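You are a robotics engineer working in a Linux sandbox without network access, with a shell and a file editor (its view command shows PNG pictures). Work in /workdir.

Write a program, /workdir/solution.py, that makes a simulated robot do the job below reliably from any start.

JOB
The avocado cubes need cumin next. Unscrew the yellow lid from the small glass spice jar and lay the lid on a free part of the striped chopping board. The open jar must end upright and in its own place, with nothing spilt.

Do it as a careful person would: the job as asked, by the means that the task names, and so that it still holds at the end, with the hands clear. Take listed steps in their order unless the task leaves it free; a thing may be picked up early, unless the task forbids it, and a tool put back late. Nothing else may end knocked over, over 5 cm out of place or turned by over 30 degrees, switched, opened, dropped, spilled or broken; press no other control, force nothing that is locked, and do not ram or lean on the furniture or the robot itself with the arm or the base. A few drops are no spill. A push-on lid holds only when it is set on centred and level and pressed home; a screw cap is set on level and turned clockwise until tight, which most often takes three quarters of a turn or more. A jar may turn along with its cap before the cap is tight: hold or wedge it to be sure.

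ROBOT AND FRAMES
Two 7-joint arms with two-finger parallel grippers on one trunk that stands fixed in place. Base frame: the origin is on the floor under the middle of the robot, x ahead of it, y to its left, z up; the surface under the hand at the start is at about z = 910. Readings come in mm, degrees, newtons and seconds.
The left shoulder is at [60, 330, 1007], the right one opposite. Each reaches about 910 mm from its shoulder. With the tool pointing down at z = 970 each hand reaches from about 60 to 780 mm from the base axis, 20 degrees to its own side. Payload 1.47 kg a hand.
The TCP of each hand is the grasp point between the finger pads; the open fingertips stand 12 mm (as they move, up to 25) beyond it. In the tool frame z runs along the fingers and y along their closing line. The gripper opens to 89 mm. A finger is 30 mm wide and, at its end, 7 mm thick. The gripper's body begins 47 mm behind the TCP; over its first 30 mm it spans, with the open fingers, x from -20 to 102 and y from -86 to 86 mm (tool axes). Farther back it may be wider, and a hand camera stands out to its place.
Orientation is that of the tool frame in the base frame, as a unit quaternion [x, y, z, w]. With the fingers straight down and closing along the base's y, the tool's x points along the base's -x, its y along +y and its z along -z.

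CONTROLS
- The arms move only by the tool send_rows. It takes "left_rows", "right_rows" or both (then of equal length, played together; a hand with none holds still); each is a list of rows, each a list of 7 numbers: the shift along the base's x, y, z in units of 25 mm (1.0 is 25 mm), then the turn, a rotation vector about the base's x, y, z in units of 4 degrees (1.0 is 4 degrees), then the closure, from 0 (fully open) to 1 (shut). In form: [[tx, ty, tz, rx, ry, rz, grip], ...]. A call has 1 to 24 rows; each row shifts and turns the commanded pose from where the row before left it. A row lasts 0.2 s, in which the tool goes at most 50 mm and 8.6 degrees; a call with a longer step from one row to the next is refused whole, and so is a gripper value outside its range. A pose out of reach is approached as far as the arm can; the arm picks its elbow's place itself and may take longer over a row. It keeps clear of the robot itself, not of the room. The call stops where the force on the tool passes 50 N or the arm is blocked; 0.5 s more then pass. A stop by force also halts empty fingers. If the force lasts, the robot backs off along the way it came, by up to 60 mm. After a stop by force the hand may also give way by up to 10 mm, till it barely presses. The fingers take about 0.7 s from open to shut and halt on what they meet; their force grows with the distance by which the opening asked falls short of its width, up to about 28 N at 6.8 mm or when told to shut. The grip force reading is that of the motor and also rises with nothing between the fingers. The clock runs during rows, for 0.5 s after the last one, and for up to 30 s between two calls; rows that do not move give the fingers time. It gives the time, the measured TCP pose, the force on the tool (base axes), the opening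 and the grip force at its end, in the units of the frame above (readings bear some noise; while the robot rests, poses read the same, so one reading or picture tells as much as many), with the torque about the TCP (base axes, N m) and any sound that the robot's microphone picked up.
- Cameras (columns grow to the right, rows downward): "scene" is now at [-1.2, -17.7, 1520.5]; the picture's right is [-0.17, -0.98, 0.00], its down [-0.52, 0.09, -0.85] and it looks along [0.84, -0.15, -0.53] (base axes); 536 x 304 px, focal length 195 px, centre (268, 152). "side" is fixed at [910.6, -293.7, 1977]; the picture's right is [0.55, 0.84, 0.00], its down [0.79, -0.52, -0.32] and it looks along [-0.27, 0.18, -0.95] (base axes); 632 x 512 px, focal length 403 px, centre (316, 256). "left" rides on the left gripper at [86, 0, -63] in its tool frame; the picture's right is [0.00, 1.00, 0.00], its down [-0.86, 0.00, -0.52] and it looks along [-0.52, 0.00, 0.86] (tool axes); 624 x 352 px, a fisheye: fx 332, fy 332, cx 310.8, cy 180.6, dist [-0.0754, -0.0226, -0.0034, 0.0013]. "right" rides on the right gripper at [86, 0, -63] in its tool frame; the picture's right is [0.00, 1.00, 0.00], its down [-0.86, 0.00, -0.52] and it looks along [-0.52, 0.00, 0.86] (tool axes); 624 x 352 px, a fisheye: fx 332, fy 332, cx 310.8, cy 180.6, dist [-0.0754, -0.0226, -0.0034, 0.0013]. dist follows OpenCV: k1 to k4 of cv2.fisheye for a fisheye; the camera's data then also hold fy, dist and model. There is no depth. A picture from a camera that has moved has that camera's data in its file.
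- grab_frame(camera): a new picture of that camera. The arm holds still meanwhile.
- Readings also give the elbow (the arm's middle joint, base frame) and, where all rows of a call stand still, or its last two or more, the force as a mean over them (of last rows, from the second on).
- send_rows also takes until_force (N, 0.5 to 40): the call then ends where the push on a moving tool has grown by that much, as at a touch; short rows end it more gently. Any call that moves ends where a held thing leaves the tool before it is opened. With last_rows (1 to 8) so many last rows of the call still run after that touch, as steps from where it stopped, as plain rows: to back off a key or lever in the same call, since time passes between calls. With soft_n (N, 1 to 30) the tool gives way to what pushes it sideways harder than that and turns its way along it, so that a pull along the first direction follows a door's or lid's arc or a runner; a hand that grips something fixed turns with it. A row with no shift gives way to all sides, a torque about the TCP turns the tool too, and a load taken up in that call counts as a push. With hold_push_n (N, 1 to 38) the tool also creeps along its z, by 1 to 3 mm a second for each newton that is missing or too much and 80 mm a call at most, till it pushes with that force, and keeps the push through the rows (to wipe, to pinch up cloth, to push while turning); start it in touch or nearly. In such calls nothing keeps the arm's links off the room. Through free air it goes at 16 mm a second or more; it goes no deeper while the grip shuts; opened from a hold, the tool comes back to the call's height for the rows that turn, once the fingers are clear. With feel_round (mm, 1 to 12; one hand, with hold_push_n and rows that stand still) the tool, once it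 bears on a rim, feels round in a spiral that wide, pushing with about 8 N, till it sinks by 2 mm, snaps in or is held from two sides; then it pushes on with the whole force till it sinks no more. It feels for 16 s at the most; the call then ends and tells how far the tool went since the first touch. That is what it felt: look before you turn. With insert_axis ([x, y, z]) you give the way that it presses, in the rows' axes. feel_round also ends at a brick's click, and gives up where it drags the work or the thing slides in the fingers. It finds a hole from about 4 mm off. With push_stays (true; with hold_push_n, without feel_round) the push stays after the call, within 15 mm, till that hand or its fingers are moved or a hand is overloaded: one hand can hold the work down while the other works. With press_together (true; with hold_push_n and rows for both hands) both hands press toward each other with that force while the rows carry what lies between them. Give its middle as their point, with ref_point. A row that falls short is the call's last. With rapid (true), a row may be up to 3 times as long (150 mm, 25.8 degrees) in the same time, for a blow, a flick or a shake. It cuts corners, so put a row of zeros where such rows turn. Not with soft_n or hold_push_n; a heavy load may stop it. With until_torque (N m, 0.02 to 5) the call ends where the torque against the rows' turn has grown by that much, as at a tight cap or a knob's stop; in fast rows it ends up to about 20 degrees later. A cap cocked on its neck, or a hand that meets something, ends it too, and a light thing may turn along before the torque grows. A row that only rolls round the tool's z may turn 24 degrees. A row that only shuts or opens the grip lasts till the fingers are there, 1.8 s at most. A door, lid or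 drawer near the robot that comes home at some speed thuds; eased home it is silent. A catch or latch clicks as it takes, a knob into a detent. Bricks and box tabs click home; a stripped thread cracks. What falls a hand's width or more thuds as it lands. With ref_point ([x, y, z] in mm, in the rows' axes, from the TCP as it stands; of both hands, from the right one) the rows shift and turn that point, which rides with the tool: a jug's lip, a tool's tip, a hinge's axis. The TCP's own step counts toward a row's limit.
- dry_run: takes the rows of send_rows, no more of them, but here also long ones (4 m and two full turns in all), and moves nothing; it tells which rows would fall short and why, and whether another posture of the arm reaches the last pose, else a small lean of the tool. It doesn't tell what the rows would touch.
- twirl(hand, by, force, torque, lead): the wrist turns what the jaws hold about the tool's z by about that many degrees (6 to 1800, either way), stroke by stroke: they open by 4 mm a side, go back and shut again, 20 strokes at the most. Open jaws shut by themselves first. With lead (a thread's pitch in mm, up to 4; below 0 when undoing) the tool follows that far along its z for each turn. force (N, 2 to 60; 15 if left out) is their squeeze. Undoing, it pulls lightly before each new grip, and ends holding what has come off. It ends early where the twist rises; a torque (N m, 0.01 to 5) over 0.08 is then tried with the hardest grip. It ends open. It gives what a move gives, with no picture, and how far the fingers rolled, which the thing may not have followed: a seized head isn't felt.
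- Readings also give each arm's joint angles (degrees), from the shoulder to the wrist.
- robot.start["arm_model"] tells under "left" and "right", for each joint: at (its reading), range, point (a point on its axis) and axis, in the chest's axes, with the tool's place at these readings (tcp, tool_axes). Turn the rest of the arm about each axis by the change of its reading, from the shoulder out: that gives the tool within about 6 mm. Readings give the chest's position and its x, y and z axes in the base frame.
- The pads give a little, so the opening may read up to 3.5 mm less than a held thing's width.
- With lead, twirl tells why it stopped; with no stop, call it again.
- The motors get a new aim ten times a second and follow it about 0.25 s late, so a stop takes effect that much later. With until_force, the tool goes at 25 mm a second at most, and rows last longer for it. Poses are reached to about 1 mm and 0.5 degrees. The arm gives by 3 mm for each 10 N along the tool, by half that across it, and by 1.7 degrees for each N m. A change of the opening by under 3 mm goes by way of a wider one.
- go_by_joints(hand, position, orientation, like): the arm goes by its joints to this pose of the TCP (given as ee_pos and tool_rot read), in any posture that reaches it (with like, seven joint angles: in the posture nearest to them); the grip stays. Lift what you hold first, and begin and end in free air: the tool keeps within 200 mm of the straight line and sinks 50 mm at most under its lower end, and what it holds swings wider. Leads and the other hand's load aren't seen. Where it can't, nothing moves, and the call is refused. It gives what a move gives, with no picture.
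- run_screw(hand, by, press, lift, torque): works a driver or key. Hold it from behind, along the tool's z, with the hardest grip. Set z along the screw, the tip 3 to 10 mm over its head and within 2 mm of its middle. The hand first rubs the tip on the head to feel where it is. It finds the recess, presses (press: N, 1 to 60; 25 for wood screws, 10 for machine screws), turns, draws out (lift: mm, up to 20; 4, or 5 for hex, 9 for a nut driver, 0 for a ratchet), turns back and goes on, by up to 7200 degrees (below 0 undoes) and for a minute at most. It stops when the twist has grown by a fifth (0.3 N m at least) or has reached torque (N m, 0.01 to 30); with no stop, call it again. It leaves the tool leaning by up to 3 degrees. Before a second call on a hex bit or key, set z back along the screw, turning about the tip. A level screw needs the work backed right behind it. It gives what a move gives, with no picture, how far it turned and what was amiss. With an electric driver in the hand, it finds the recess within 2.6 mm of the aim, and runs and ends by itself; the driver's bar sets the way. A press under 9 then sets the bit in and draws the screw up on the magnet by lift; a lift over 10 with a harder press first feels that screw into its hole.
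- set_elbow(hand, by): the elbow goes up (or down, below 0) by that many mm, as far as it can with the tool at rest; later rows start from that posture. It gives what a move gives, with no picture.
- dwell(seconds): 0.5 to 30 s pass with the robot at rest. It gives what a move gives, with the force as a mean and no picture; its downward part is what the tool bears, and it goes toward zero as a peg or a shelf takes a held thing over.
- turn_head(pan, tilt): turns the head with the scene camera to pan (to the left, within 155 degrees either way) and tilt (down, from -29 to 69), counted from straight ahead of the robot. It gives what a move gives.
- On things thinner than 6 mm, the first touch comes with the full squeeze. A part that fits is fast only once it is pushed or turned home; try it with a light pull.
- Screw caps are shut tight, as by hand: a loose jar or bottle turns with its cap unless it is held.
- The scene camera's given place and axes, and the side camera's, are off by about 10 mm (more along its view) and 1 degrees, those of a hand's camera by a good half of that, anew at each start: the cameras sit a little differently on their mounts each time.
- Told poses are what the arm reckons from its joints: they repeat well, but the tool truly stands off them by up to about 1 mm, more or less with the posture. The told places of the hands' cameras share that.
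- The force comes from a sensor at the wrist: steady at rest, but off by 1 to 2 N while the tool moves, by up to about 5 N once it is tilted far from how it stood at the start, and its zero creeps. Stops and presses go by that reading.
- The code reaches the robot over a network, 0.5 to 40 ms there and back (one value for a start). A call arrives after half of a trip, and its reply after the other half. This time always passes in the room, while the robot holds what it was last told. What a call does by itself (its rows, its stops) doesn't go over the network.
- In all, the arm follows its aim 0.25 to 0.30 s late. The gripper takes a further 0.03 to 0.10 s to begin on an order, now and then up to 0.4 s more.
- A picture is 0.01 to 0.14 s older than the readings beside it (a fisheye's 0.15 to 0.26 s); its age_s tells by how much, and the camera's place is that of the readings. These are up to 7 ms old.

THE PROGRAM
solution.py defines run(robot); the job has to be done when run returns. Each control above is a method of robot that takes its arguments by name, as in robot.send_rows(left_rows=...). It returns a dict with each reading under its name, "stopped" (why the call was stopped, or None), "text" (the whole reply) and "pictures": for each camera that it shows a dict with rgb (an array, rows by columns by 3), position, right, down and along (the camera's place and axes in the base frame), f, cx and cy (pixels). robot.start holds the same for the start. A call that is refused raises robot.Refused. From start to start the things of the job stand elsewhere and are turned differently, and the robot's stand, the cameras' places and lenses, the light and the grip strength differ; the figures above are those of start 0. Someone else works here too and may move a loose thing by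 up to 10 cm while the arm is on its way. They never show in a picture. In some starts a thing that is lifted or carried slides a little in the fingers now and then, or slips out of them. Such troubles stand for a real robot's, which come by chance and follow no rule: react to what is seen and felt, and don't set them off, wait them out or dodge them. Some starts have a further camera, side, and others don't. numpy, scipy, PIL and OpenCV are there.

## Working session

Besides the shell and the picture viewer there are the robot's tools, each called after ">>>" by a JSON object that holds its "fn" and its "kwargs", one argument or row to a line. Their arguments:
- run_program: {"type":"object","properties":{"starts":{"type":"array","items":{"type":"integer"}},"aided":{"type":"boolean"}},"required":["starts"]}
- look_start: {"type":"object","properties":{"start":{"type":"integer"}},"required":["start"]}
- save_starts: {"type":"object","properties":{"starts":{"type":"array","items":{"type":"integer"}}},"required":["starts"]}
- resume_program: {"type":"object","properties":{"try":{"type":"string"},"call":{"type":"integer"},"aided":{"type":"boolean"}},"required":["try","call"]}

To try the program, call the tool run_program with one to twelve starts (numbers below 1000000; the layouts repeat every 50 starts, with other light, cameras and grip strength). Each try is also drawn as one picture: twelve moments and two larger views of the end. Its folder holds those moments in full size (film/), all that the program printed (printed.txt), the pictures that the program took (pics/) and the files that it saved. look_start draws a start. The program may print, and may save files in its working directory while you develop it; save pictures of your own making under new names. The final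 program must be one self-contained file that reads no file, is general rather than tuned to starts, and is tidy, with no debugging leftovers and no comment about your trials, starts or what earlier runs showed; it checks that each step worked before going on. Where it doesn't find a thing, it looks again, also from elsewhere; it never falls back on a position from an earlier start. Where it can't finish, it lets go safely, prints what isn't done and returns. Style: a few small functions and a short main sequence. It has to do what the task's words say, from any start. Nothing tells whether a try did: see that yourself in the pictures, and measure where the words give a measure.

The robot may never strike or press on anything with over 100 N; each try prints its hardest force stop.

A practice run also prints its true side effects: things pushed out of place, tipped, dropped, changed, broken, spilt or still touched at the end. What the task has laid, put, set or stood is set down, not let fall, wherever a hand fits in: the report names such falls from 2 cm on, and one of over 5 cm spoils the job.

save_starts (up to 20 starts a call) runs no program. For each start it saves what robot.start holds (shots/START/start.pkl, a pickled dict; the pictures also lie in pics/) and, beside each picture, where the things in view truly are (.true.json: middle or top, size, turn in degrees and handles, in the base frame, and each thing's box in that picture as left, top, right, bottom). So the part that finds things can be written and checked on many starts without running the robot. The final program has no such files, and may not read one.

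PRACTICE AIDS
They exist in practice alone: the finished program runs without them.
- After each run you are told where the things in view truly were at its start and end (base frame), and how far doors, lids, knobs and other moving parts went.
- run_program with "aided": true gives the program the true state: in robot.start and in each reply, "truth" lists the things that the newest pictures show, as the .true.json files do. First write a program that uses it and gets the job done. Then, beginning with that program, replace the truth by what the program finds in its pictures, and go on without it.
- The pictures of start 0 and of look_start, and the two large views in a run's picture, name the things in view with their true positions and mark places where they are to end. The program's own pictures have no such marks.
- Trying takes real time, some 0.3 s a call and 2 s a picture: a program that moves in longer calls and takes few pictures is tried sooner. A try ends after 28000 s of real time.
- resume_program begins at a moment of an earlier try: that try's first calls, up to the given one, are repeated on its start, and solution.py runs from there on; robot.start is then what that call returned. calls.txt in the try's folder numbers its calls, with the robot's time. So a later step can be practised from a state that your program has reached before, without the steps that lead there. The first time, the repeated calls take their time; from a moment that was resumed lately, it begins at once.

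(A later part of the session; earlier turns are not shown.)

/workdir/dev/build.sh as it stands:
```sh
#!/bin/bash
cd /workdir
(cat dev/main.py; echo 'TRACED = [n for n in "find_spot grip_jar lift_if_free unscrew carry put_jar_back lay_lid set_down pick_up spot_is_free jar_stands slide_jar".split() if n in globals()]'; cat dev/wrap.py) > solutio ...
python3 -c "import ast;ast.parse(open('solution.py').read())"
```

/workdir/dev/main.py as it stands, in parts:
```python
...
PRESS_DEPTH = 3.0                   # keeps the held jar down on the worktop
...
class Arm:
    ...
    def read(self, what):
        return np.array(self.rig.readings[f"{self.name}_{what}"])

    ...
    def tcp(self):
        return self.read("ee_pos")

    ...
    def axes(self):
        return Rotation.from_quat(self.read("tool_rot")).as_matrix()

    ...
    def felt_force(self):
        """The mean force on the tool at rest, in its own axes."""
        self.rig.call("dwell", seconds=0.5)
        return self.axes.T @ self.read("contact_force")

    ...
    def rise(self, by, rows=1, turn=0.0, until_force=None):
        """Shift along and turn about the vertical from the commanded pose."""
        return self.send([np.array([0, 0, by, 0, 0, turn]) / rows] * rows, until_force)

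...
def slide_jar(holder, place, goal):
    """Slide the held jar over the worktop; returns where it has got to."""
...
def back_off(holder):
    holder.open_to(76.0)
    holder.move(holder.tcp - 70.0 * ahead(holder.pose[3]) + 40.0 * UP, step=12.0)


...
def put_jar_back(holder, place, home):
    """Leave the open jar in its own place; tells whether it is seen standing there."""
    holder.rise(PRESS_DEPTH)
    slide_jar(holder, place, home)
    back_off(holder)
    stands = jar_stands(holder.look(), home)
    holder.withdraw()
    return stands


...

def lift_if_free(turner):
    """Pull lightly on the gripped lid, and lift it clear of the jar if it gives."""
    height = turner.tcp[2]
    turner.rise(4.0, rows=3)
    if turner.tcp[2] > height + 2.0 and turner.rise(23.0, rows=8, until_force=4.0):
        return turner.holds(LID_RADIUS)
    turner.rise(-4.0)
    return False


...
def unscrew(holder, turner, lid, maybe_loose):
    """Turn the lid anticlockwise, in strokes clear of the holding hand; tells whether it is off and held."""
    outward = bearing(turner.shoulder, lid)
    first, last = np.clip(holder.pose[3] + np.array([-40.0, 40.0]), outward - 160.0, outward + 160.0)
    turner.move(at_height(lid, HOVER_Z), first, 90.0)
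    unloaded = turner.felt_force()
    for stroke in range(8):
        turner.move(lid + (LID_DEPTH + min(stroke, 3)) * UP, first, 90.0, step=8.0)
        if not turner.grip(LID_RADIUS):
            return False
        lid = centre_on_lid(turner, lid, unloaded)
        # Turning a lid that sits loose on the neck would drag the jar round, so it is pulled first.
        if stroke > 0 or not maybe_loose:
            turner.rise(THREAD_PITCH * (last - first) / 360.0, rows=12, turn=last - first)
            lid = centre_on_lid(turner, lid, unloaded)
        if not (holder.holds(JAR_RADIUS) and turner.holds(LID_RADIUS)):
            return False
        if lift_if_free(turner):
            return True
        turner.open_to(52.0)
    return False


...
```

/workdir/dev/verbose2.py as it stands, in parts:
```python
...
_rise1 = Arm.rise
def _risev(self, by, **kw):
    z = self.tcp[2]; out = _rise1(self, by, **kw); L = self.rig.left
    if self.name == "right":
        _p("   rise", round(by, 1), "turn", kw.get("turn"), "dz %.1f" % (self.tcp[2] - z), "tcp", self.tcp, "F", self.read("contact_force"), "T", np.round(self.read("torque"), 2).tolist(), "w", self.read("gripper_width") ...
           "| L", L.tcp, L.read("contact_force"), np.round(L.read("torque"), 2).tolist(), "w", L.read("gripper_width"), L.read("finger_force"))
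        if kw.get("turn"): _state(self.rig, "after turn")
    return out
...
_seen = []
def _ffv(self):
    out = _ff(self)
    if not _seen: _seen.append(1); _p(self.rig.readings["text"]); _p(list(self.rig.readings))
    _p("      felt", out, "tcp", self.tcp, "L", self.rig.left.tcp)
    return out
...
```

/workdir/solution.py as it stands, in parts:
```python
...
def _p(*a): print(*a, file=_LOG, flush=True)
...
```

```bash
cd /workdir && cut -c1-200 runs/029_start24/log.txt | sed -n 11,85p; echo .....;  grep -E "felt|rise|after" runs/029_start25/log.txt | cut -c1-150
```

```text
  fit 7 right 24 [ 574.3   30.  1004. ] c=0.89 err [4.3 1.  0. ] tilt 0
t: 41.9
left_ee_pos: [568.4, 34.2, 952.1]
left_tool_rot: [0.693, -0.385, 0.532, 0.297]
left_contact_force: [0.3, 0.5, 2.6]
left_mean force: [0.39, 0.56, 2.61]
left_torque: [-0.1, -0.02, -0.12]
left_gripper_width: 42.4
left_finger_force: 27.9
left_joint angles: [11.7, 9.2, 8.5, 130.5, 124.2, 45.7, -147.2]
left_elbow: [153.8, 302.9, 1287.9]
right_ee_pos: [574.2, 29.7, 1056.6]
right_tool_rot: [-0.655, 0.756, 0.002, 0.0]
right_contact_force: [-0.2, -0.4, 0.1]
right_mean force: [-0.19, -0.31, -0.12]
right_torque: [0.06, -0.03, 0.0]
right_gripper_width: 58.0
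right_finger_force: 0.1
right_joint angles: [28.6, 35.5, 11.5, 53.2, -6.4, 91.9, 136.0]
right_elbow: [241.0, -219.0, 1216.0]
chest position: [-0.2, 0.1, 1007.0]
chest axes: [[1.0, 0.0, 0.0001], [0.0, 1.0, 0.0], [-0.0001, 0.0, 1.0]]
head pan, tilt: [0.0, 42.1]
['stopped', 'text', 't', 'left_ee_pos', 'left_tool_rot', 'left_contact_force', 'left_mean force', 'left_torque', 'left_gripper_width', 'left_finger_force', 'left_joint angles', 'left_elbow', 'right_ee
      felt [ 0.4  0.1 -0.1] tcp [ 574.2   29.7 1056.6] L [568.4  34.2 952.1]
      felt [-0.3  3.9 -1. ] tcp [ 572.2   31.9 1022.6] L [569.8  34.8 952.3]
      felt [ 0.   3.  -1.2] tcp [ 572.1   32.  1022.5] L [569.8  34.8 952.3]
      felt [-1.2  2.1 -2.8] tcp [ 571.8   31.7 1022.5] L [569.6  34.6 952.3]
      felt [-0.4  0.4 -2.8] tcp [ 571.1   31.5 1022.6] L [568.9  34.4 952.2]
   rise 1.0 turn 80.0 dz 1.0 tcp [ 569.6   31.  1023.6] F [-3.5 -2.6  3.2] T [0.01, -0.01, -0.04] w 38.9 27.7 | L [569.3  35.1 952.3] [3.1 1.6 2.3] [-0.26, 0.19, -0.09] w 42.4 27.5
      after turn jar ([572.0, 30.0, 960.0], 'yaw', -152.0, 'tilt', 0) lid ([572.0, 30.0, 1005.0], 'yaw', -72.0, 'tilt', 0)
      felt [-2.4  3.8 -3.5] tcp [ 569.6   31.1 1023.5] L [569.3  35.2 952.3]
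      felt [-0.7  1.1 -2.8] tcp [ 569.4   30.8 1023.5] L [569.3  35.  952.2]
      felt [ 0.8  0.5 -2.5] tcp [ 569.    30.8 1023.2] L [569.   34.9 952.3]
   rise 4.0 turn None dz 0.1 tcp [ 568.9   30.3 1023.3] F [-1.2 -1.6 -5.4] T [0.04, -0.13, -0.01] w 38.9 28.1 | L [569.   34.3 952.3] [2.2 1.4 2.7] [-0.24, 0.14, -0.14] w 42.4 28.0
   rise -4.0 turn None dz -0.1 tcp [ 569.1   30.6 1023.2] F [-0.7 -1.  -0.3] T [0.04, -0.07, -0.01] w 38.9 28.0 | L [569.3  34.8 952.3] [2.  1.3 2.8] [-0.14, 0.03, -0.13] w 42.4 27.5
lift_if_free t=61 -> False | right [ 569.1   30.6 1023.2  -18.1   89.8] w38.9 F[-0.7 -1.  -0.3] q[ 21  33  23  64 -12  84  60]
      felt [ 0.4  0.1 -0. ] tcp [ 570.8   30.6 1022.7] L [569.1  34.6 952.3]
   rise 1.0 turn 80.0 dz 0.8 tcp [ 570.5   30.2 1023.5] F [-3.7 -1.2  0.4] T [-0.17, -0.08, -0.05] w 38.4 27.5 | L [569.5  34.7 952.3] [2.9 1.2 2.7] [-0.06, 0.19, -0.09] w 42.4 27.6
      after turn jar ([572.0, 29.0, 960.0], 'yaw', -152.0, 'tilt', 0) lid ([572.0, 29.0, 1006.0], 'yaw', 7.0, 'tilt', 0)
      felt [-3.3  3.3 -0.4] tcp [ 570.8   30.5 1023.5] L [569.6  34.7 952.3]
      felt [1.  0.6 0.3] tcp [ 569.4   29.7 1023.3] L [568.6  34.6 952.3]
   rise 4.0 turn None dz 1.0 tcp [ 569.2   29.7 1024.3] F [ 0.9 -1.7 -7.2] T [-0.01, -0.14, -0.03] w 38.4 27.6 | L [568.5  34.1 953.1] [0.1 1.7 4.5] [-0.18, 0.01, -0.13] w 42.4 27.6
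   rise -4.0 turn None dz -0.9 tcp [ 569.2   30.  1023.4] F [ 0.  -1.3 -2.9] T [-0.01, 0.01, -0.02] w 38.4 27.8 | L [568.6  34.8 952.2] [1.4 1.4 3.3] [-0.13, 0.02, -0.14] w 42.4 27.7
lift_if_free t=75 -> False | right [ 569.2   30.  1023.4  -18.2   89.9] w38.4 F[ 0.  -1.3 -2.9] q[ 21  34  24  64 -13  85  60]
      felt [ 0.4 -0.2  0.2] tcp [ 569.9   29.1 1022. ] L [568.5  34.6 952.2]
   rise 1.0 turn 80.0 dz 0.8 tcp [ 570.1   28.9 1022.8] F [-0.3 -0.2 -1.9] T [-0.05, -0.13, -0.03] w 38.9 27.6 | L [568.1  33.9 952.4] [0.8 0.7 3.7] [-0.05, 0.06, -0.13] w 42.4 27.9
      after turn jar ([570.0, 29.0, 960.0], 'yaw', -153.0, 'tilt', 0) lid ([570.0, 29.0, 1007.0], 'yaw', 87.0, 'tilt', 0)
      felt [-0.1  0.8  3.3] tcp [ 570.2   28.9 1022.8] L [568.2  33.9 952.4]
   rise 4.0 turn None dz 2.5 tcp [ 570.6   28.4 1025.3] F [ 0.1 -0.2 -9.6] T [-0.03, -0.1, 0.0] w 38.9 28.0 | L [568.6  33.3 954.6] [0.7 0.5 6.5] [-0.13, -0.05, -0.19] w 42.4 28.3
  ! 88.4 ['right_rows'] ['stopped in row 4 (right hand): the force on the tool changed by as much as was asked; the comma']
   rise 23.0 turn None dz 3.0 tcp [ 571.1   28.5 1028.3] F [-0.2 -0.7 -3.6] T [-0.06, -0.02, -0.02] w 38.9 27.8 | L [569.3  33.3 957.8] [1.4 0.5 0.6] [-0.09, -0.03, -0.15] w 42.4 27.7
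   rise -4.0 turn None dz -3.1 tcp [ 570.4   28.4 1025.2] F [ 0.3 -1.3  1.7] T [-0.26, -0.15, -0.01] w 38.9 27.5 | L [568.4  33.6 955. ] [ 0.6  1.2 -4.4] [0.12, 0.05, -0.15] w 42.4 27.7
lift_if_free t=89 -> False | right [ 570.4   28.4 1025.2  -18.2   89.9] w38.9 F[ 0.3 -1.3  1.7] q[ 22  33  21  64 -11  85  59]
      felt [ 0.3  0.2 -0.2] tcp [ 570.7   28.9 1024. ] L [569.1  32.8 956.9]
   rise 1.0 turn 80.0 dz 1.2 tcp [ 570.1   28.7 1025.2] F [-0.1 -0.5 -0.1] T [0.03, 0.0, -0.01] w 38.9 28.0 | L [569.2  32.9 956.9] [ 0.9  0.3 -2.5] [-0.1, -0.03, -0.09] w 42.4 28.5
      after turn jar ([571.0, 28.0, 965.0], 'yaw', -153.0, 'tilt', 0) lid ([571.0, 28.0, 1013.0], 'yaw', 168.0, 'tilt', 0)
      felt [0.2 0.5 0.1] tcp [ 570.1   28.8 1025.4] L [569.2  32.9 956.9]
   rise 4.0 turn None dz 3.4 tcp [ 570.1   28.9 1028.8] F [-0.2 -0.5 -0.2] T [0.07, -0.04, -0.01] w 38.9 28.4 | L [569.1  32.8 956.9] [ 0.9  0.2 -2.7] [-0.12, -0.04, -0.11] w 42.4 27.9
   rise 23.0 turn None dz 23.6 tcp [ 570.4   28.4 1052.4] F [-0.3  0.1 -0.5] T [-0.01, -0.03, 0.0] w 38.9 27.6 | L [569.2  32.8 956.9] [ 1.   0.1 -2.7] [-0.11, -0.04, -0.11] w 42.4 27.6
lift_if_free t=103 -> True | right [ 570.4   28.4 1052.4  -18.1   90.1] w38.9 F[-0.3  0.1 -0.5] q[ 25  34  18  56 -10  90  58]
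unscrew t=103 -> True | left [569.2  32.8 956.9 -58.2  14.5] w42.4 F[ 1.   0.1 -2.7] q[  12    9    8  130  124   46 -147]
carry t=108 -> True | right [ 684.7 -369.   981.7   -3.9   87.1] w38.9 F[-0.1  0.   0.1] q[-12  29  12  76  -6  72   4]
spot_is_free t=108 -> True
carry t=109 -> True | right [ 735.4 -372.8  980.6   -3.4   86.7] w38.9 F[-0.5  0.  -0.1] q[-10  43  11  54  -8  80   3]
  ! 111.8 ['right_rows'] ['stopped in row 10 (right hand): the force on the tool changed by as much as was asked; the comm']
set_down t=114 -> True | right [ 731.4 -372.5 1018.8   -3.5   86.7] w53.5 F[-0.2 -0.3 -0.6] q[-8 44 10 46 -8 87  3]
  fit 9 right 40 [ 740.1 -370.6  944. ] c=0.81 err [2.1 2.4 0. ] tilt 0
lay_lid t=114 -> True | right [ 731.4 -372.5 1018.8   -3.5   86.7] w53.5 F[-0.2 -0.3 -0.6] q[-8 44 10 46 -8 87  3]
slide_jar t=124 -> [ 649.3   79.6 1004. ] | left [644.8  86.3 959.8 -58.2  14.5] w42.4 F[ 1.   0.4 -2.6] q[   7   18    4  119  112   50 -140]
jar_stands t=127 -> True
put_jar_back t=131 -> True | left [ 479.3  299.8 1150.6    0.2   49.7] w76.0 F[-0.8  0.5 -0.7] q[-32 -46  27 137  31  47 -19]
.....
      felt [-0.4  0.1  0.1] tcp [ 539.4   72.7 1056.4] L [530.7  77.2 952.4]
      felt [ 0.5  3.  -0.8] tcp [ 538.6   72.3 1021.4] L [531.7  77.5 952.3]
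      felt [-2.4  0.8  0. ] tcp [ 538.3   71.6 1021.4] L [531.6  77.2 952.3]
      felt [-1.2  0.8 -0.1] tcp [ 538.2   71.7 1021.4] L [531.5  77.2 952.3]
   rise 1.0 turn 80.0 dz 0.9 tcp [ 537.8   71.3 1022.3] F [-2.2 -2.2  1. ] T [-0.21, -0.05, -0.02] w 38.8 27.5 | L [531.9  77.5 952.3] [-3.9  4.6  8.1
      after turn jar ([539.0, 71.0, 960.0], 'yaw', -106.0, 'tilt', 0) lid ([539.0, 71.0, 1005.0], 'yaw', -27.0, 'tilt', 0)
      felt [-1.7  2.6 -0.6] tcp [ 537.8   71.4 1022.3] L [532.   77.5 952.3]
      felt [-0.7  0.1 -0.3] tcp [ 537.6   71.3 1022.3] L [531.9  77.5 952.3]
   rise 4.0 turn None dz 1.1 tcp [ 537.6   71.  1023.4] F [ 0.  -0.1 -6.9] T [-0.14, -0.01, 0.03] w 38.8 27.7 | L [532.   77.1 953.1] [-4.3  5.1  9.5]
   rise -4.0 turn None dz -1.0 tcp [ 537.3   71.  1022.4] F [-1.  -0.4 -1.9] T [-0.12, 0.0, 0.01] w 38.8 27.4 | L [531.9  77.4 952.4] [-4.2  5.   7.6]
      felt [-0.   0.3 -0. ] tcp [ 538.3   71.2 1022.7] L [531.8  77.2 952.4]
   rise 1.0 turn 80.0 dz 0.4 tcp [ 538.4   70.6 1023.1] F [-2.9 -0.6  0.4] T [-0.24, 0.03, -0.02] w 38.8 27.6 | L [532.   77.1 952.4] [-2.4  4.3  7.8]
      after turn jar ([539.0, 71.0, 960.0], 'yaw', -106.0, 'tilt', 0) lid ([539.0, 71.0, 1006.0], 'yaw', 54.0, 'tilt', 0)
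      felt [-2.4  0.2 -0.2] tcp [ 538.4   70.7 1023.1] L [532.   77.1 952.4]
      felt [ 0.1 -0.  -0.1] tcp [ 538.    70.7 1023.2] L [531.9  77.2 952.4]
   rise 4.0 turn None dz 1.0 tcp [ 538.1   70.8 1024.2] F [ 0.6 -1.1 -6.4] T [-0.17, 0.02, 0.02] w 38.8 28.2 | L [531.8  77.2 953.1] [-5.2  5.9  8.9] 
   rise -4.0 turn None dz -0.7 tcp [ 537.7   70.9 1023.5] F [-0.1  0.2 -2.2] T [-0.36, 0.05, 0.02] w 38.8 28.1 | L [531.5  77.6 952.3] [-4.8  5.3  8.9
      felt [-0.4 -0.9 -0.5] tcp [ 538.    71.2 1022.4] L [531.3  77.5 952.3]
   rise 1.0 turn 80.0 dz 1.1 tcp [ 537.9   70.9 1023.5] F [ 0.2 -0.1  0.6] T [-0.06, -0.04, 0.0] w 38.8 28.1 | L [531.2  77.4 952.3] [-4.1  4.8  8.1] 
      after turn jar ([538.0, 71.0, 960.0], 'yaw', -106.0, 'tilt', 0) lid ([538.0, 71.0, 1007.0], 'yaw', 134.0, 'tilt', 0)
      felt [ 0.6  0.6 -0.1] tcp [ 537.8   71.  1023.5] L [531.2  77.4 952.3]
   rise 4.0 turn None dz 0.7 tcp [ 537.8   70.5 1024.2] F [-0.4 -1.  -7.5] T [-0.05, -0.22, -0.02] w 38.8 28.1 | L [531.4  76.7 952.9] [-4.3  4.7  9.9
   rise -4.0 turn None dz -0.6 tcp [ 537.6   71.1 1023.6] F [-0.4  0.3 -2.7] T [-0.08, -0.08, 0.01] w 38.8 28.2 | L [531.4  77.6 952.2] [-4.7  5.1  8.
      felt [-0.6 -0.2 -2.7] tcp [ 537.7   70.9 1023.9] L [531.3  77.5 952.2]
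   rise 1.0 turn 80.0 dz 0.5 tcp [ 537.6   71.3 1024.4] F [0.4 0.1 0.1] T [-0.05, 0.04, 0.0] w 39.2 27.4 | L [531.2  77.4 952.2] [-4.7  5.2  8.2] [0.2
      after turn jar ([538.0, 71.0, 960.0], 'yaw', -106.0, 'tilt', 0) lid ([538.0, 71.0, 1008.0], 'yaw', -146.0, 'tilt', 0)
      felt [ 0.2 -0.5 -0.2] tcp [ 537.6   71.4 1024.4] L [531.2  77.4 952.2]
   rise 4.0 turn None dz 3.3 tcp [ 537.7   71.3 1027.7] F [ 0.   0.6 -0.1] T [-0.09, 0.01, 0.0] w 39.2 27.8 | L [531.2  77.4 952.2] [-4.7  5.4  8.4] [
   rise 23.0 turn None dz 23.6 tcp [ 537.7   71.1 1051.3] F [-0.4  0.  -0.8] T [-0.01, -0.05, -0.01] w 39.2 27.9 | L [531.2  77.3 952.2] [-4.4  5.3  7
```

```bash
cd /workdir && grep -h "^slide_jar" runs/029_start25/log.txt runs/028_start23/log.txt runs/025_*/log.txt runs/026_*/log.txt | cut -c1-130
```

```text
slide_jar t=41 -> [ 537.5   70.1 1004. ] | left [530.3  77.5 952.4 -44.3  15.2] w42.7 F[-4.6  4.5  3.8] q[  10   -2   12  143  145
slide_jar t=130 -> [ 713.1  217.5 1004. ] | left [706.5 225.  955.7 -44.2  14.8] w42.7 F[-4.7  4.4  2.4] q[  -2   21    0  114  11
slide_jar t=35 -> [ 426.1  176.1 1004. ] | left [418.8 183.2 953.7 -45.1  14.9] w42.6 F[-1.1  0.7 -0.2] q[  -3  -33   10  172  124
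slide_jar t=104 -> [ 472.8  240.4 1004. ] | left [466.9 247.2 956.3 -44.9  14.6] w42.6 F[-1.2  0.4 -1.2] q[ -12  -20    1  162  10
slide_jar t=31 -> [ 451.7  117.1 1004. ] | left [447.2 126.  953.5 -63.1  14.9] w42.8 F[ 0.  -0.1  0.4] q[  -4  -14   10  157  109
slide_jar t=118 -> [ 451.7  117.1 1004. ] | left [448.2 126.4 955.7 -62.9  14.6] w42.5 F[ 0.1 -0.3 -1.2] q[  -4  -14   10  157  10
slide_jar t=36 -> [ 584.6   11.5 1004. ] | left [578.1  18.8 952.9 -58.7  14.8] w41.9 F[ 1.  -0.5  0.4] q[  12   12    9  127  125
slide_jar t=105 -> [ 665.    63.5 1004. ] | left [658.5  69.6 955.8 -59.   14.7] w41.9 F[ 0.4 -0.8 -1.5] q[   8   21    5  114  11
slide_jar t=32 -> [ 503.8  109.8 1004. ] | left [499.1 118.7 953.4 -57.3  14.9] w42.5 F[0.7 0.3 0.2] q[   7   -7    2  149  117   
slide_jar t=97 -> [ 529.1  135.7 1004. ] | left [524.9 144.5 956.2 -57.4  14.9] w42.5 F[ 0.2 -0.1 -1.6] q[   4   -3    0  145  111
slide_jar t=30 -> [ 450.6  120.3 1004. ] | left [446.3 129.7 952.6 -63.2  15. ] w42.8 F[ 0.3 -0.1  0.4] q[  -4  -14    9  157  108
slide_jar t=97 -> [ 450.6  120.3 1004. ] | left [446.7 129.4 955.2 -63.1  14.9] w42.8 F[ 0.3 -0.1 -1.4] q[  -4  -15    9  157  108
slide_jar t=31 -> [ 449.8  119.9 1004. ] | left [445.  129.4 953.1 -62.4  15. ] w42.9 F[0.3 0.  0.3] q[  -4  -15   10  158  109   
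slide_jar t=98 -> [ 449.8  119.9 1004. ] | left [445.4 128.6 955.8 -62.4  14.8] w42.9 F[ 0.1  0.  -1.3] q[  -4  -15   10  158  109
slide_jar t=30 -> [ 510.8 -234.5 1004. ] | left [ 510.3 -224.1  953.4  -86.    15.1] w42.9 F[0.5 0.5 3. ] q[  31   31   13  100  1
slide_jar t=92 -> [ 510.8 -234.5 1004. ] | left [ 510.8 -224.   955.4  -85.8   14.9] w42.9 F[ 0.7  0.2 -1. ] q[  31   31   13  100
slide_jar t=31 -> [ 511.3 -232.7 1004. ] | left [ 510.7 -223.   952.8  -86.5   15.1] w42.8 F[ 1.7 -0.2 -4.2] q[  31   32   13  100
slide_jar t=95 -> [ 511.3 -232.7 1004. ] | left [ 511.5 -223.1  955.   -86.5   14.9] w42.8 F[ 1.9 -0.7 -6.3] q[  31   31   13   99
```

```bash
cd /workdir && python3 - <<'E'
p='/workdir/dev/main.py'
s=open(p).read()
def rep(a,b):
    global s
    assert a in s, a
    s=s.replace(a,b)
rep('''def lift_if_free(turner):
    """Pull lightly on the gripped lid, and lift it clear of the jar if it gives."""
    height = turner.tcp[2]
    turner.rise(4.0, rows=3)
    if turner.tcp[2] > height + 2.0 and turner.rise(23.0, rows=8, until_force=4.0):
''','''def lift_if_free(holder, turner):
    """Pull lightly on the gripped lid, and lift it clear if it parts from the jar."""
    gap = turner.tcp[2] - holder.tcp[2]
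    turner.rise(4.0, rows=3)
    if turner.tcp[2] - holder.tcp[2] > gap + 1.5 and turner.rise(23.0, rows=8, until_force=4.0):
''')
rep("if lift_if_free(turner):","if lift_if_free(holder, turner):")
rep('''self.axes.T @ self.read("contact_force")''','''self.axes.T @ self.read("mean force")''')
rep('''    slide_jar(holder, place, home)
    back_off(holder)
''','''    slide_jar(holder, place, home)
    holder.rise(-PRESS_DEPTH)
    back_off(holder)
''')
open(p,'w').write(s)
p='/workdir/dev/verbose2.py'
s=open(p).read()
rep('''z = self.tcp[2]; out = _rise1(self, by, **kw); L = self.rig.left''','''L = self.rig.left; z = self.tcp[2] - L.tcp[2]; out = _rise1(self, by, **kw)''')
rep('''"dz %.1f" % (self.tcp[2] - z)''','''"dz %.1f" % (self.tcp[2] - L.tcp[2] - z)''')
rep('''    if not _seen: _seen.append(1); _p(self.rig.readings["text"]); _p(list(self.rig.readings))\n''','')
open(p,'w').write(s)
E
cat > dev/pulls.sh <<'E'
#!/bin/bash
for d in "$@"; do echo "== $d $(tail -1 $d/printed.txt | cut -c1-40) | pulls: $(grep 'rise 4.0' $d/log.txt | grep -o 'dz [-0-9.]*' | cut -c4- | tr '\n' ' ')| felt $(grep -c felt $d/log.txt) | side F at end of turn: $(grep 'turn 8\|turn [1-7][0-9]' $d/log.txt | grep -o ' F \[[^]]*\]' | tr -d '[]F' | awk '{printf "%.1f ", sqrt($1*$1+$2*$2)}')"; done
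E
chmod +x dev/pulls.sh; bash dev/build.sh && cat dev/verbose2.py >> solution.py
```

```text
(no output)
```

>>> {"fn": "run_program", "kwargs": {
  "starts": [23,24,25,73,74,75,124,125],
  "aided": true
}}

```text
start 23: the program ran to its end; ended at 129 s after 88 calls; force stops 0; side effects: none; picture: runs/030_start23/film.png
truly, at the start (base frame, mm): jar of cumin middle [471.0, 241.0, 960.0], turned -172.0 degrees; chopping board top [847.0, -235.0, 935.0], turned -90.0 degrees; lid middle [471.0, 241.0, 1004.0], turned -172.0 degrees; black phone middle [628.0, -254.0, 914.0], turned -85.0 degrees; scored avocado cube middle [742.0, -59.0, 953.0], turned 103.0 degrees; scored avocado cube middle [747.0, -80.0, 956.0], turned 103.0 degrees; scored avocado cube middle [744.0, -36.0, 951.0], turned 103.0 degrees; scored avocado cube middle [761.0, -98.0, 960.0], turned 103.0 degrees; scored avocado cube middle [755.0, -10.0, 950.0], turned 103.0 degrees; scored avocado cube middle [765.0, -56.0, 950.0], turned 103.0 degrees; big avocado half middle [764.0, -53.0, 955.0], turned 103.0 degrees; scored avocado cube middle [770.0, -78.0, 952.0], turned 103.0 degrees; scored avocado cube middle [775.0, -30.0, 950.0], turned 103.0 degrees
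truly, at the end (base frame, mm): jar of cumin middle [472.0, 241.0, 960.0], turned -174.0 degrees; chopping board top [847.0, -235.0, 935.0], turned -90.0 degrees; black phone middle [628.0, -254.0, 914.0], turned -85.0 degrees; lid middle [734.0, -376.0, 944.0], turned 149.0 degrees; potato masher middle [510.0, 570.0, 940.0], turned -90.0 degrees; fork middle [590.0, 570.0, 921.0], turned -90.0 degrees; scored avocado cube middle [781.0, -312.0, 952.0], turned -177.0 degrees; scored avocado cube middle [780.0, -291.0, 948.0], turned -177.0 degrees; scored avocado cube middle [803.0, -313.0, 952.0], turned -177.0 degrees; small avocado half middle [800.0, -300.0, 950.0], turned -177.0 degrees; scored avocado cube middle [802.0, -290.0, 947.0], turned -177.0 degrees; steel measuring spoon middle [645.0, 570.0, 919.0], turned -90.0 degrees; scored avocado cube middle [788.0, -174.0, 956.0], turned 97.0 degrees; scored avocado cube middle [801.0, -191.0, 959.0], turned 97.0 degrees; scored avocado cube middle [822.0, -309.0, 953.0], turned -177.0 degrees; scored avocado cube middle [822.0, -289.0, 950.0], turned -177.0 degrees
truly, parts that move: fourth worktop cupboard drawer slides from 0 (shut) to 340 (open) mm: 0 at the start, 0 to 0 on the way, 0 at the end; second worktop cupboard drawer slides from 0 (shut) to 340 (open) mm: 0 at the start, 0 to 0 on the way, 0 at the end; third worktop cupboard drawer slides from 0 (shut) to 340 (open) mm: 0 at the start, 0 to 0 on the way, 0 at the end
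Done: the jar stands open and its lid lies on the board.

start 24: the program ran to its end; ended at 136 s after 101 calls; force stops 0; side effects: none; picture: runs/030_start24/film.png
truly, at the start (base frame, mm): jar of cumin middle [647.0, 83.0, 960.0], turned -152.0 degrees; chopping board top [847.0, -235.0, 935.0], turned -90.0 degrees; lid middle [647.0, 83.0, 1004.0], turned -152.0 degrees; black phone middle [628.0, -254.0, 914.0], turned -85.0 degrees; scored avocado cube middle [742.0, -59.0, 953.0], turned 103.0 degrees; scored avocado cube middle [747.0, -80.0, 956.0], turned 103.0 degrees; scored avocado cube middle [744.0, -36.0, 951.0], turned 103.0 degrees; scored avocado cube middle [761.0, -98.0, 960.0], turned 103.0 degrees
truly, at the end (base frame, mm): jar of cumin middle [647.0, 83.0, 960.0], turned -152.0 degrees; chopping board top [847.0, -235.0, 935.0], turned -90.0 degrees; black phone middle [628.0, -254.0, 914.0], turned -85.0 degrees; lid middle [735.0, -373.0, 944.0], turned -178.0 degrees; potato masher middle [510.0, 570.0, 940.0], turned -90.0 degrees; fork middle [590.0, 570.0, 921.0], turned -90.0 degrees; scored avocado cube middle [781.0, -312.0, 952.0], turned -177.0 degrees; scored avocado cube middle [780.0, -291.0, 948.0], turned -177.0 degrees; scored avocado cube middle [803.0, -313.0, 952.0], turned -177.0 degrees; small avocado half middle [800.0, -300.0, 950.0], turned -177.0 degrees; scored avocado cube middle [802.0, -290.0, 947.0], turned -177.0 degrees; steel measuring spoon middle [645.0, 570.0, 919.0], turned -90.0 degrees; scored avocado cube middle [788.0, -174.0, 956.0], turned 97.0 degrees; scored avocado cube middle [801.0, -191.0, 959.0], turned 97.0 degrees; scored avocado cube middle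 [822.0, -309.0, 953.0], turned -177.0 degrees; scored avocado cube middle [822.0, -289.0, 950.0], turned -177.0 degrees
truly, parts that move: fourth worktop cupboard drawer slides from 0 (shut) to 340 (open) mm: 0 at the start, 0 to 0 on the way, 0 at the end; third worktop cupboard drawer slides from 0 (shut) to 340 (open) mm: 0 at the start, 0 to 0 on the way, 0 at the end
Done: the jar stands open and its lid lies on the board.

start 25: the program ran to its end; ended at 144 s after 96 calls; force stops 0; side effects: none; picture: runs/030_start25/film.png
truly, at the start (base frame, mm): jar of cumin middle [711.0, 218.0, 960.0], turned -107.0 degrees; chopping board top [897.0, -235.0, 935.0], turned -90.0 degrees; lid middle [711.0, 218.0, 1004.0], turned -107.0 degrees
truly, at the end (base frame, mm): jar of cumin middle [712.0, 217.0, 960.0], turned -109.0 degrees; chopping board top [897.0, -235.0, 935.0], turned -90.0 degrees; black phone middle [678.0, -254.0, 914.0], turned -85.0 degrees; potato masher middle [560.0, 570.0, 940.0], turned -90.0 degrees; lid middle [785.0, -373.0, 944.0], turned -133.0 degrees; fork middle [640.0, 570.0, 921.0], turned -90.0 degrees; fourth worktop cupboard drawer middle [485.0, -370.0, 761.0], slid to 0.0 (shut 0.0, open 340.0); scored avocado cube middle [831.0, -313.0, 952.0], turned -177.0 degrees; steel measuring spoon middle [695.0, 570.0, 919.0], turned -90.0 degrees; scored avocado cube middle [830.0, -291.0, 948.0], turned -177.0 degrees; scored avocado cube middle [853.0, -313.0, 952.0], turned -177.0 degrees; small avocado half middle [850.0, -300.0, 950.0], turned -177.0 degrees; scored avocado cube middle [852.0, -290.0, 947.0], turned -177.0 degrees; scored avocado cube middle [838.0, -174.0,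 956.0], turned 97.0 degrees; third worktop cupboard drawer middle [485.0, 110.0, 761.0], slid to 0.0 (shut 0.0, open 340.0); scored avocado cube middle [850.0, -191.0, 959.0], turned 97.0 degrees
truly, parts that move: fourth worktop cupboard drawer slides from 0 (shut) to 340 (open) mm: 0 at the start, 0 to 0 on the way, 0 at the end; third worktop cupboard drawer slides from 0 (shut) to 340 (open) mm: 0 at the start, 0 to 0 on the way, 0 at the end; second worktop cupboard drawer slides from 0 (shut) to 340 (open) mm: 0 at the start, 0 to 0 on the way, 0 at the end
Done: the jar stands open and its lid lies on the board.

start 73: the program ran to its end; ended at 131 s after 94 calls; force stops 0; side effects: none; picture: runs/030_start73/film.png
truly, at the start (base frame, mm): jar of cumin middle [471.0, 241.0, 960.0], turned -172.0 degrees; chopping board top [847.0, -235.0, 935.0], turned -90.0 degrees; lid middle [471.0, 241.0, 1004.0], turned -172.0 degrees; black phone middle [628.0, -254.0, 914.0], turned -85.0 degrees; scored avocado cube middle [742.0, -59.0, 953.0], turned 103.0 degrees; scored avocado cube middle [747.0, -80.0, 956.0], turned 103.0 degrees; scored avocado cube middle [744.0, -36.0, 951.0], turned 103.0 degrees; scored avocado cube middle [755.0, -10.0, 950.0], turned 103.0 degrees; scored avocado cube middle [761.0, -98.0, 960.0], turned 103.0 degrees; scored avocado cube middle [765.0, -56.0, 950.0], turned 103.0 degrees; big avocado half middle [764.0, -53.0, 955.0], turned 103.0 degrees
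truly, at the end (base frame, mm): jar of cumin middle [472.0, 242.0, 960.0], turned -173.0 degrees; chopping board top [847.0, -235.0, 935.0], turned -90.0 degrees; black phone middle [628.0, -254.0, 914.0], turned -85.0 degrees; lid middle [737.0, -381.0, 944.0], turned 149.0 degrees; potato masher middle [510.0, 570.0, 940.0], turned -90.0 degrees; fork middle [590.0, 570.0, 921.0], turned -90.0 degrees; scored avocado cube middle [781.0, -313.0, 952.0], turned -177.0 degrees; scored avocado cube middle [780.0, -291.0, 948.0], turned -177.0 degrees; scored avocado cube middle [803.0, -313.0, 952.0], turned -177.0 degrees; small avocado half middle [800.0, -300.0, 950.0], turned -177.0 degrees; scored avocado cube middle [802.0, -290.0, 947.0], turned -177.0 degrees; steel measuring spoon middle [645.0, 570.0, 919.0], turned -90.0 degrees; scored avocado cube middle [788.0, -174.0, 956.0], turned 97.0 degrees; scored avocado cube middle [800.0, -191.0, 959.0], turned 97.0 degrees; scored avocado cube middle [822.0, -309.0, 953.0], turned -177.0 degrees; scored avocado cube middle [822.0, -289.0, 950.0], turned -177.0 degrees
truly, parts that move: fourth worktop cupboard drawer slides from 0 (shut) to 340 (open) mm: 0 at the start, 0 to 0 on the way, 0 at the end; second worktop cupboard drawer slides from 0 (shut) to 340 (open) mm: 0 at the start, 0 to 0 on the way, 0 at the end; third worktop cupboard drawer slides from 0 (shut) to 340 (open) mm: 0 at the start, 0 to 0 on the way, 0 at the end
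Done: the jar stands open and its lid lies on the board.

start 74: the program ran to its end; ended at 131 s after 95 calls; force stops 0; side effects: none; picture: runs/030_start74/film.png
truly, at the start (base frame, mm): jar of cumin middle [647.0, 83.0, 960.0], turned -152.0 degrees; chopping board top [847.0, -235.0, 935.0], turned -90.0 degrees; lid middle [647.0, 83.0, 1004.0], turned -152.0 degrees; black phone middle [628.0, -254.0, 914.0], turned -85.0 degrees; scored avocado cube middle [742.0, -59.0, 953.0], turned 103.0 degrees; scored avocado cube middle [747.0, -80.0, 956.0], turned 103.0 degrees
truly, at the end (base frame, mm): jar of cumin middle [648.0, 84.0, 960.0], turned -152.0 degrees; chopping board top [847.0, -235.0, 935.0], turned -90.0 degrees; black phone middle [628.0, -254.0, 914.0], turned -85.0 degrees; lid middle [737.0, -376.0, 944.0], turned -178.0 degrees; potato masher middle [510.0, 570.0, 940.0], turned -90.0 degrees; fork middle [590.0, 570.0, 921.0], turned -90.0 degrees; scored avocado cube middle [781.0, -313.0, 952.0], turned -177.0 degrees; scored avocado cube middle [780.0, -291.0, 948.0], turned -177.0 degrees; scored avocado cube middle [803.0, -313.0, 952.0], turned -177.0 degrees; small avocado half middle [800.0, -300.0, 950.0], turned -177.0 degrees; scored avocado cube middle [802.0, -290.0, 947.0], turned -177.0 degrees; steel measuring spoon middle [645.0, 570.0, 919.0], turned -90.0 degrees; scored avocado cube middle [788.0, -174.0, 956.0], turned 97.0 degrees; scored avocado cube middle [800.0, -191.0, 959.0], turned 97.0 degrees; scored avocado cube middle [822.0, -309.0, 953.0], turned -177.0 degrees; scored avocado cube middle [822.0, -289.0, 950.0], turned -177.0 degrees
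truly, parts that move: fourth worktop cupboard drawer slides from 0 (shut) to 340 (open) mm: 0 at the start, 0 to 0 on the way, 0 at the end; third worktop cupboard drawer slides from 0 (shut) to 340 (open) mm: 0 at the start, 0 to 0 on the way, 0 at the end
Done: the jar stands open and its lid lies on the board.

start 75: the program ran to its end; ended at 153 s after 103 calls; force stops 0; side effects: none; picture: runs/030_start75/film.png
truly, at the start (base frame, mm): jar of cumin middle [711.0, 218.0, 960.0], turned -107.0 degrees; chopping board top [897.0, -235.0, 935.0], turned -90.0 degrees; lid middle [711.0, 218.0, 1004.0], turned -107.0 degrees; potato masher middle [560.0, 570.0, 940.0], turned -90.0 degrees
truly, at the end (base frame, mm): jar of cumin middle [712.0, 219.0, 960.0], turned -111.0 degrees; chopping board top [897.0, -235.0, 935.0], turned -90.0 degrees; black phone middle [678.0, -254.0, 914.0], turned -85.0 degrees; potato masher middle [560.0, 570.0, 940.0], turned -90.0 degrees; lid middle [788.0, -342.0, 944.0], turned -146.0 degrees; fork middle [640.0, 570.0, 921.0], turned -90.0 degrees; fourth worktop cupboard drawer middle [485.0, -370.0, 761.0], slid to 0.0 (shut 0.0, open 340.0); scored avocado cube middle [831.0, -312.0, 952.0], turned -177.0 degrees; scored avocado cube middle [830.0, -291.0, 948.0], turned -177.0 degrees; scored avocado cube middle [853.0, -313.0, 952.0], turned -177.0 degrees; small avocado half middle [850.0, -300.0, 950.0], turned -177.0 degrees; scored avocado cube middle [852.0, -290.0, 947.0], turned -177.0 degrees; scored avocado cube middle [838.0, -174.0, 956.0], turned 97.0 degrees; scored avocado cube middle [851.0, -191.0, 959.0], turned 97.0 degrees; scored avocado cube middle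 [797.0, -80.0, 956.0], turned 103.0 degrees; third worktop cupboard drawer middle [485.0, 110.0, 761.0], slid to 0.0 (shut 0.0, open 340.0)
truly, parts that move: fourth worktop cupboard drawer slides from 0 (shut) to 340 (open) mm: 0 at the start, 0 to 0 on the way, 0 at the end; third worktop cupboard drawer slides from 0 (shut) to 340 (open) mm: 0 at the start, 0 to 0 on the way, 0 at the end; second worktop cupboard drawer slides from 0 (shut) to 340 (open) mm: 0 at the start, 0 to 0 on the way, 0 at the end
Done: the jar stands open and its lid lies on the board.

start 124: the program ran to its end; ended at 135 s after 95 calls; force stops 0; side effects: none; picture: runs/030_start124/film.png
truly, at the start (base frame, mm): jar of cumin middle [647.0, 83.0, 960.0], turned -152.0 degrees; chopping board top [847.0, -235.0, 935.0], turned -90.0 degrees; lid middle [647.0, 83.0, 1004.0], turned -152.0 degrees; black phone middle [628.0, -254.0, 914.0], turned -85.0 degrees; third worktop cupboard drawer middle [435.0, 110.0, 761.0], slid to 0.0 (shut 0.0, open 340.0)
truly, at the end (base frame, mm): jar of cumin middle [649.0, 83.0, 960.0], turned -152.0 degrees; chopping board top [847.0, -235.0, 935.0], turned -90.0 degrees; black phone middle [628.0, -254.0, 914.0], turned -85.0 degrees; lid middle [737.0, -377.0, 944.0], turned -176.0 degrees; potato masher middle [510.0, 570.0, 940.0], turned -90.0 degrees; fork middle [590.0, 570.0, 921.0], turned -90.0 degrees; scored avocado cube middle [781.0, -313.0, 952.0], turned -177.0 degrees; scored avocado cube middle [780.0, -291.0, 948.0], turned -177.0 degrees; scored avocado cube middle [803.0, -313.0, 952.0], turned -177.0 degrees; small avocado half middle [800.0, -300.0, 950.0], turned -177.0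 degrees; scored avocado cube middle [802.0, -290.0, 947.0], turned -177.0 degrees; steel measuring spoon middle [645.0, 570.0, 919.0], turned -90.0 degrees; scored avocado cube middle [788.0, -174.0, 956.0], turned 97.0 degrees; scored avocado cube middle [800.0, -191.0, 959.0], turned 97.0 degrees; scored avocado cube middle [822.0, -309.0, 953.0], turned -177.0 degrees; scored avocado cube middle [822.0, -289.0, 950.0], turned -177.0 degrees
truly, parts that move: third worktop cupboard drawer slides from 0 (shut) to 340 (open) mm: 0 at the start, 0 to 0 on the way, 0 at the end; fourth worktop cupboard drawer slides from 0 (shut) to 340 (open) mm: 0 at the start, 0 to 0 on the way, 0 at the end
Done: the jar stands open and its lid lies on the board.

start 125: the program ran to its end; ended at 146 s after 98 calls; force stops 0; side effects: none; picture: runs/030_start125/film.png
truly, at the start (base frame, mm): jar of cumin middle [711.0, 218.0, 960.0], turned -107.0 degrees; chopping board top [897.0, -235.0, 935.0], turned -90.0 degrees; serving bowl middle [410.0, 890.0, 960.0], turned -90.0 degrees; potato masher middle [560.0, 570.0, 940.0], turned -90.0 degrees; garlic bulb middle [600.0, 830.0, 936.0], turned -90.0 degrees; fork middle [640.0, 570.0, 921.0], turned -90.0 degrees
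truly, at the end (base frame, mm): jar of cumin middle [712.0, 218.0, 960.0], turned -106.0 degrees; chopping board top [897.0, -235.0, 935.0], turned -90.0 degrees; black phone middle [678.0, -254.0, 914.0], turned -85.0 degrees; potato masher middle [560.0, 570.0, 940.0], turned -90.0 degrees; fork middle [640.0, 570.0, 921.0], turned -90.0 degrees; lid middle [783.0, -385.0, 944.0], turned -146.0 degrees; fourth worktop cupboard drawer middle [485.0, -370.0, 761.0], slid to 0.0 (shut 0.0, open 340.0); steel measuring spoon middle [695.0, 570.0, 919.0], turned -90.0 degrees; scored avocado cube middle [831.0, -313.0, 952.0], turned -177.0 degrees; scored avocado cube middle [830.0, -291.0, 948.0], turned -177.0 degrees; scored avocado cube middle [853.0, -313.0, 952.0], turned -177.0 degrees; small avocado half middle [850.0, -300.0, 950.0], turned -177.0 degrees; scored avocado cube middle [852.0, -290.0, 947.0], turned -177.0 degrees; scored avocado cube middle [838.0, -174.0, 956.0], turned 97.0 degrees; third worktop cupboard drawer middle [485.0, 110.0, 761.0], slid to 0.0 (shut 0.0, open 340.0); scored avocado cube middle [797.0, -80.0, 956.0], turned 103.0 degrees
truly, parts that move: fourth worktop cupboard drawer slides from 0 (shut) to 340 (open) mm: 0 at the start, 0 to 0 on the way, 0 at the end; third worktop cupboard drawer slides from 0 (shut) to 340 (open) mm: 0 at the start, 0 to 0 on the way, 0 at the end; second worktop cupboard drawer slides from 0 (shut) to 340 (open) mm: 0 at the start, 0 to 0 on the way, 0 at the end
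Done: the jar stands open and its lid lies on the board.
```

```bash
cd /workdir && dev/pulls.sh runs/030_*; grep -h "after turn" runs/030_start75/log.txt | cut -c1-150; grep -h "^put_jar\|^slide" runs/030_start24/log.txt | cut -c1-120
```

```text
== runs/030_start124 Done: the jar stands open and its lid li | pulls: 0.0 0.1 -0.3 4.0 | felt 16 | side F at end of turn: 3.2 1.0 0.4 1.7 
== runs/030_start125 Done: the jar stands open and its lid li | pulls: 0.0 -0.3 -0.1 3.8 | felt 16 | side F at end of turn: 2.5 2.1 0.4 0.4 
== runs/030_start23 Done: the jar stands open and its lid li | pulls: -0.2 -0.3 -0.3 3.9 | felt 12 | side F at end of turn: 6.7 0.7 0.6 0.9 
== runs/030_start24 Done: the jar stands open and its lid li | pulls: 0.2 0.1 -0.2 3.5 | felt 19 | side F at end of turn: 6.6 1.9 2.5 0.7 
== runs/030_start25 Done: the jar stands open and its lid li | pulls: 0.0 0.0 0.2 3.8 | felt 15 | side F at end of turn: 2.3 0.9 0.7 2.1 
== runs/030_start73 Done: the jar stands open and its lid li | pulls: -0.1 0.0 -0.1 3.9 | felt 15 | side F at end of turn: 4.6 2.5 2.9 0.9 
== runs/030_start74 Done: the jar stands open and its lid li | pulls: 0.1 0.3 0.3 3.3 | felt 16 | side F at end of turn: 3.6 0.8 0.6 0.3 
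== runs/030_start75 Done: the jar stands open and its lid li | pulls: -0.1 0.1 0.0 3.8 | felt 19 | side F at end of turn: 3.3 2.0 2.2 1.5 
      after turn jar ([538.0, 71.0, 960.0], 'yaw', -106.0, 'tilt', 0) lid ([538.0, 72.0, 1005.0], 'yaw', -26.0, 'tilt', 0)
      after turn jar ([537.0, 71.0, 960.0], 'yaw', -106.0, 'tilt', 0) lid ([537.0, 71.0, 1006.0], 'yaw', 54.0, 'tilt', 0)
      after turn jar ([537.0, 71.0, 960.0], 'yaw', -106.0, 'tilt', 0) lid ([537.0, 71.0, 1007.0], 'yaw', 134.0, 'tilt', 0)
      after turn jar ([537.0, 71.0, 960.0], 'yaw', -106.0, 'tilt', 0) lid ([537.0, 71.0, 1008.0], 'yaw', -146.0, 'tilt', 0)
slide_jar t=34 -> [ 573.5   25.8 1004. ] | left [568.3  34.5 953.5 -58.   15.1] w42.4 F[ 1.5  0.7 -0.9] q[  12    9    9
slide_jar t=128 -> [ 649.8   79.3 1004. ] | left [644.6  87.4 956.3 -57.8  15. ] w42.4 F[ 1.   0.4 -2.8] q[   7   18    
put_jar_back t=136 -> True | left [ 480.5  299.5 1149.8    0.2   49.7] w76.0 F[-0.8  0.2 -0.7] q[-32 -45  27 137  31  47
```

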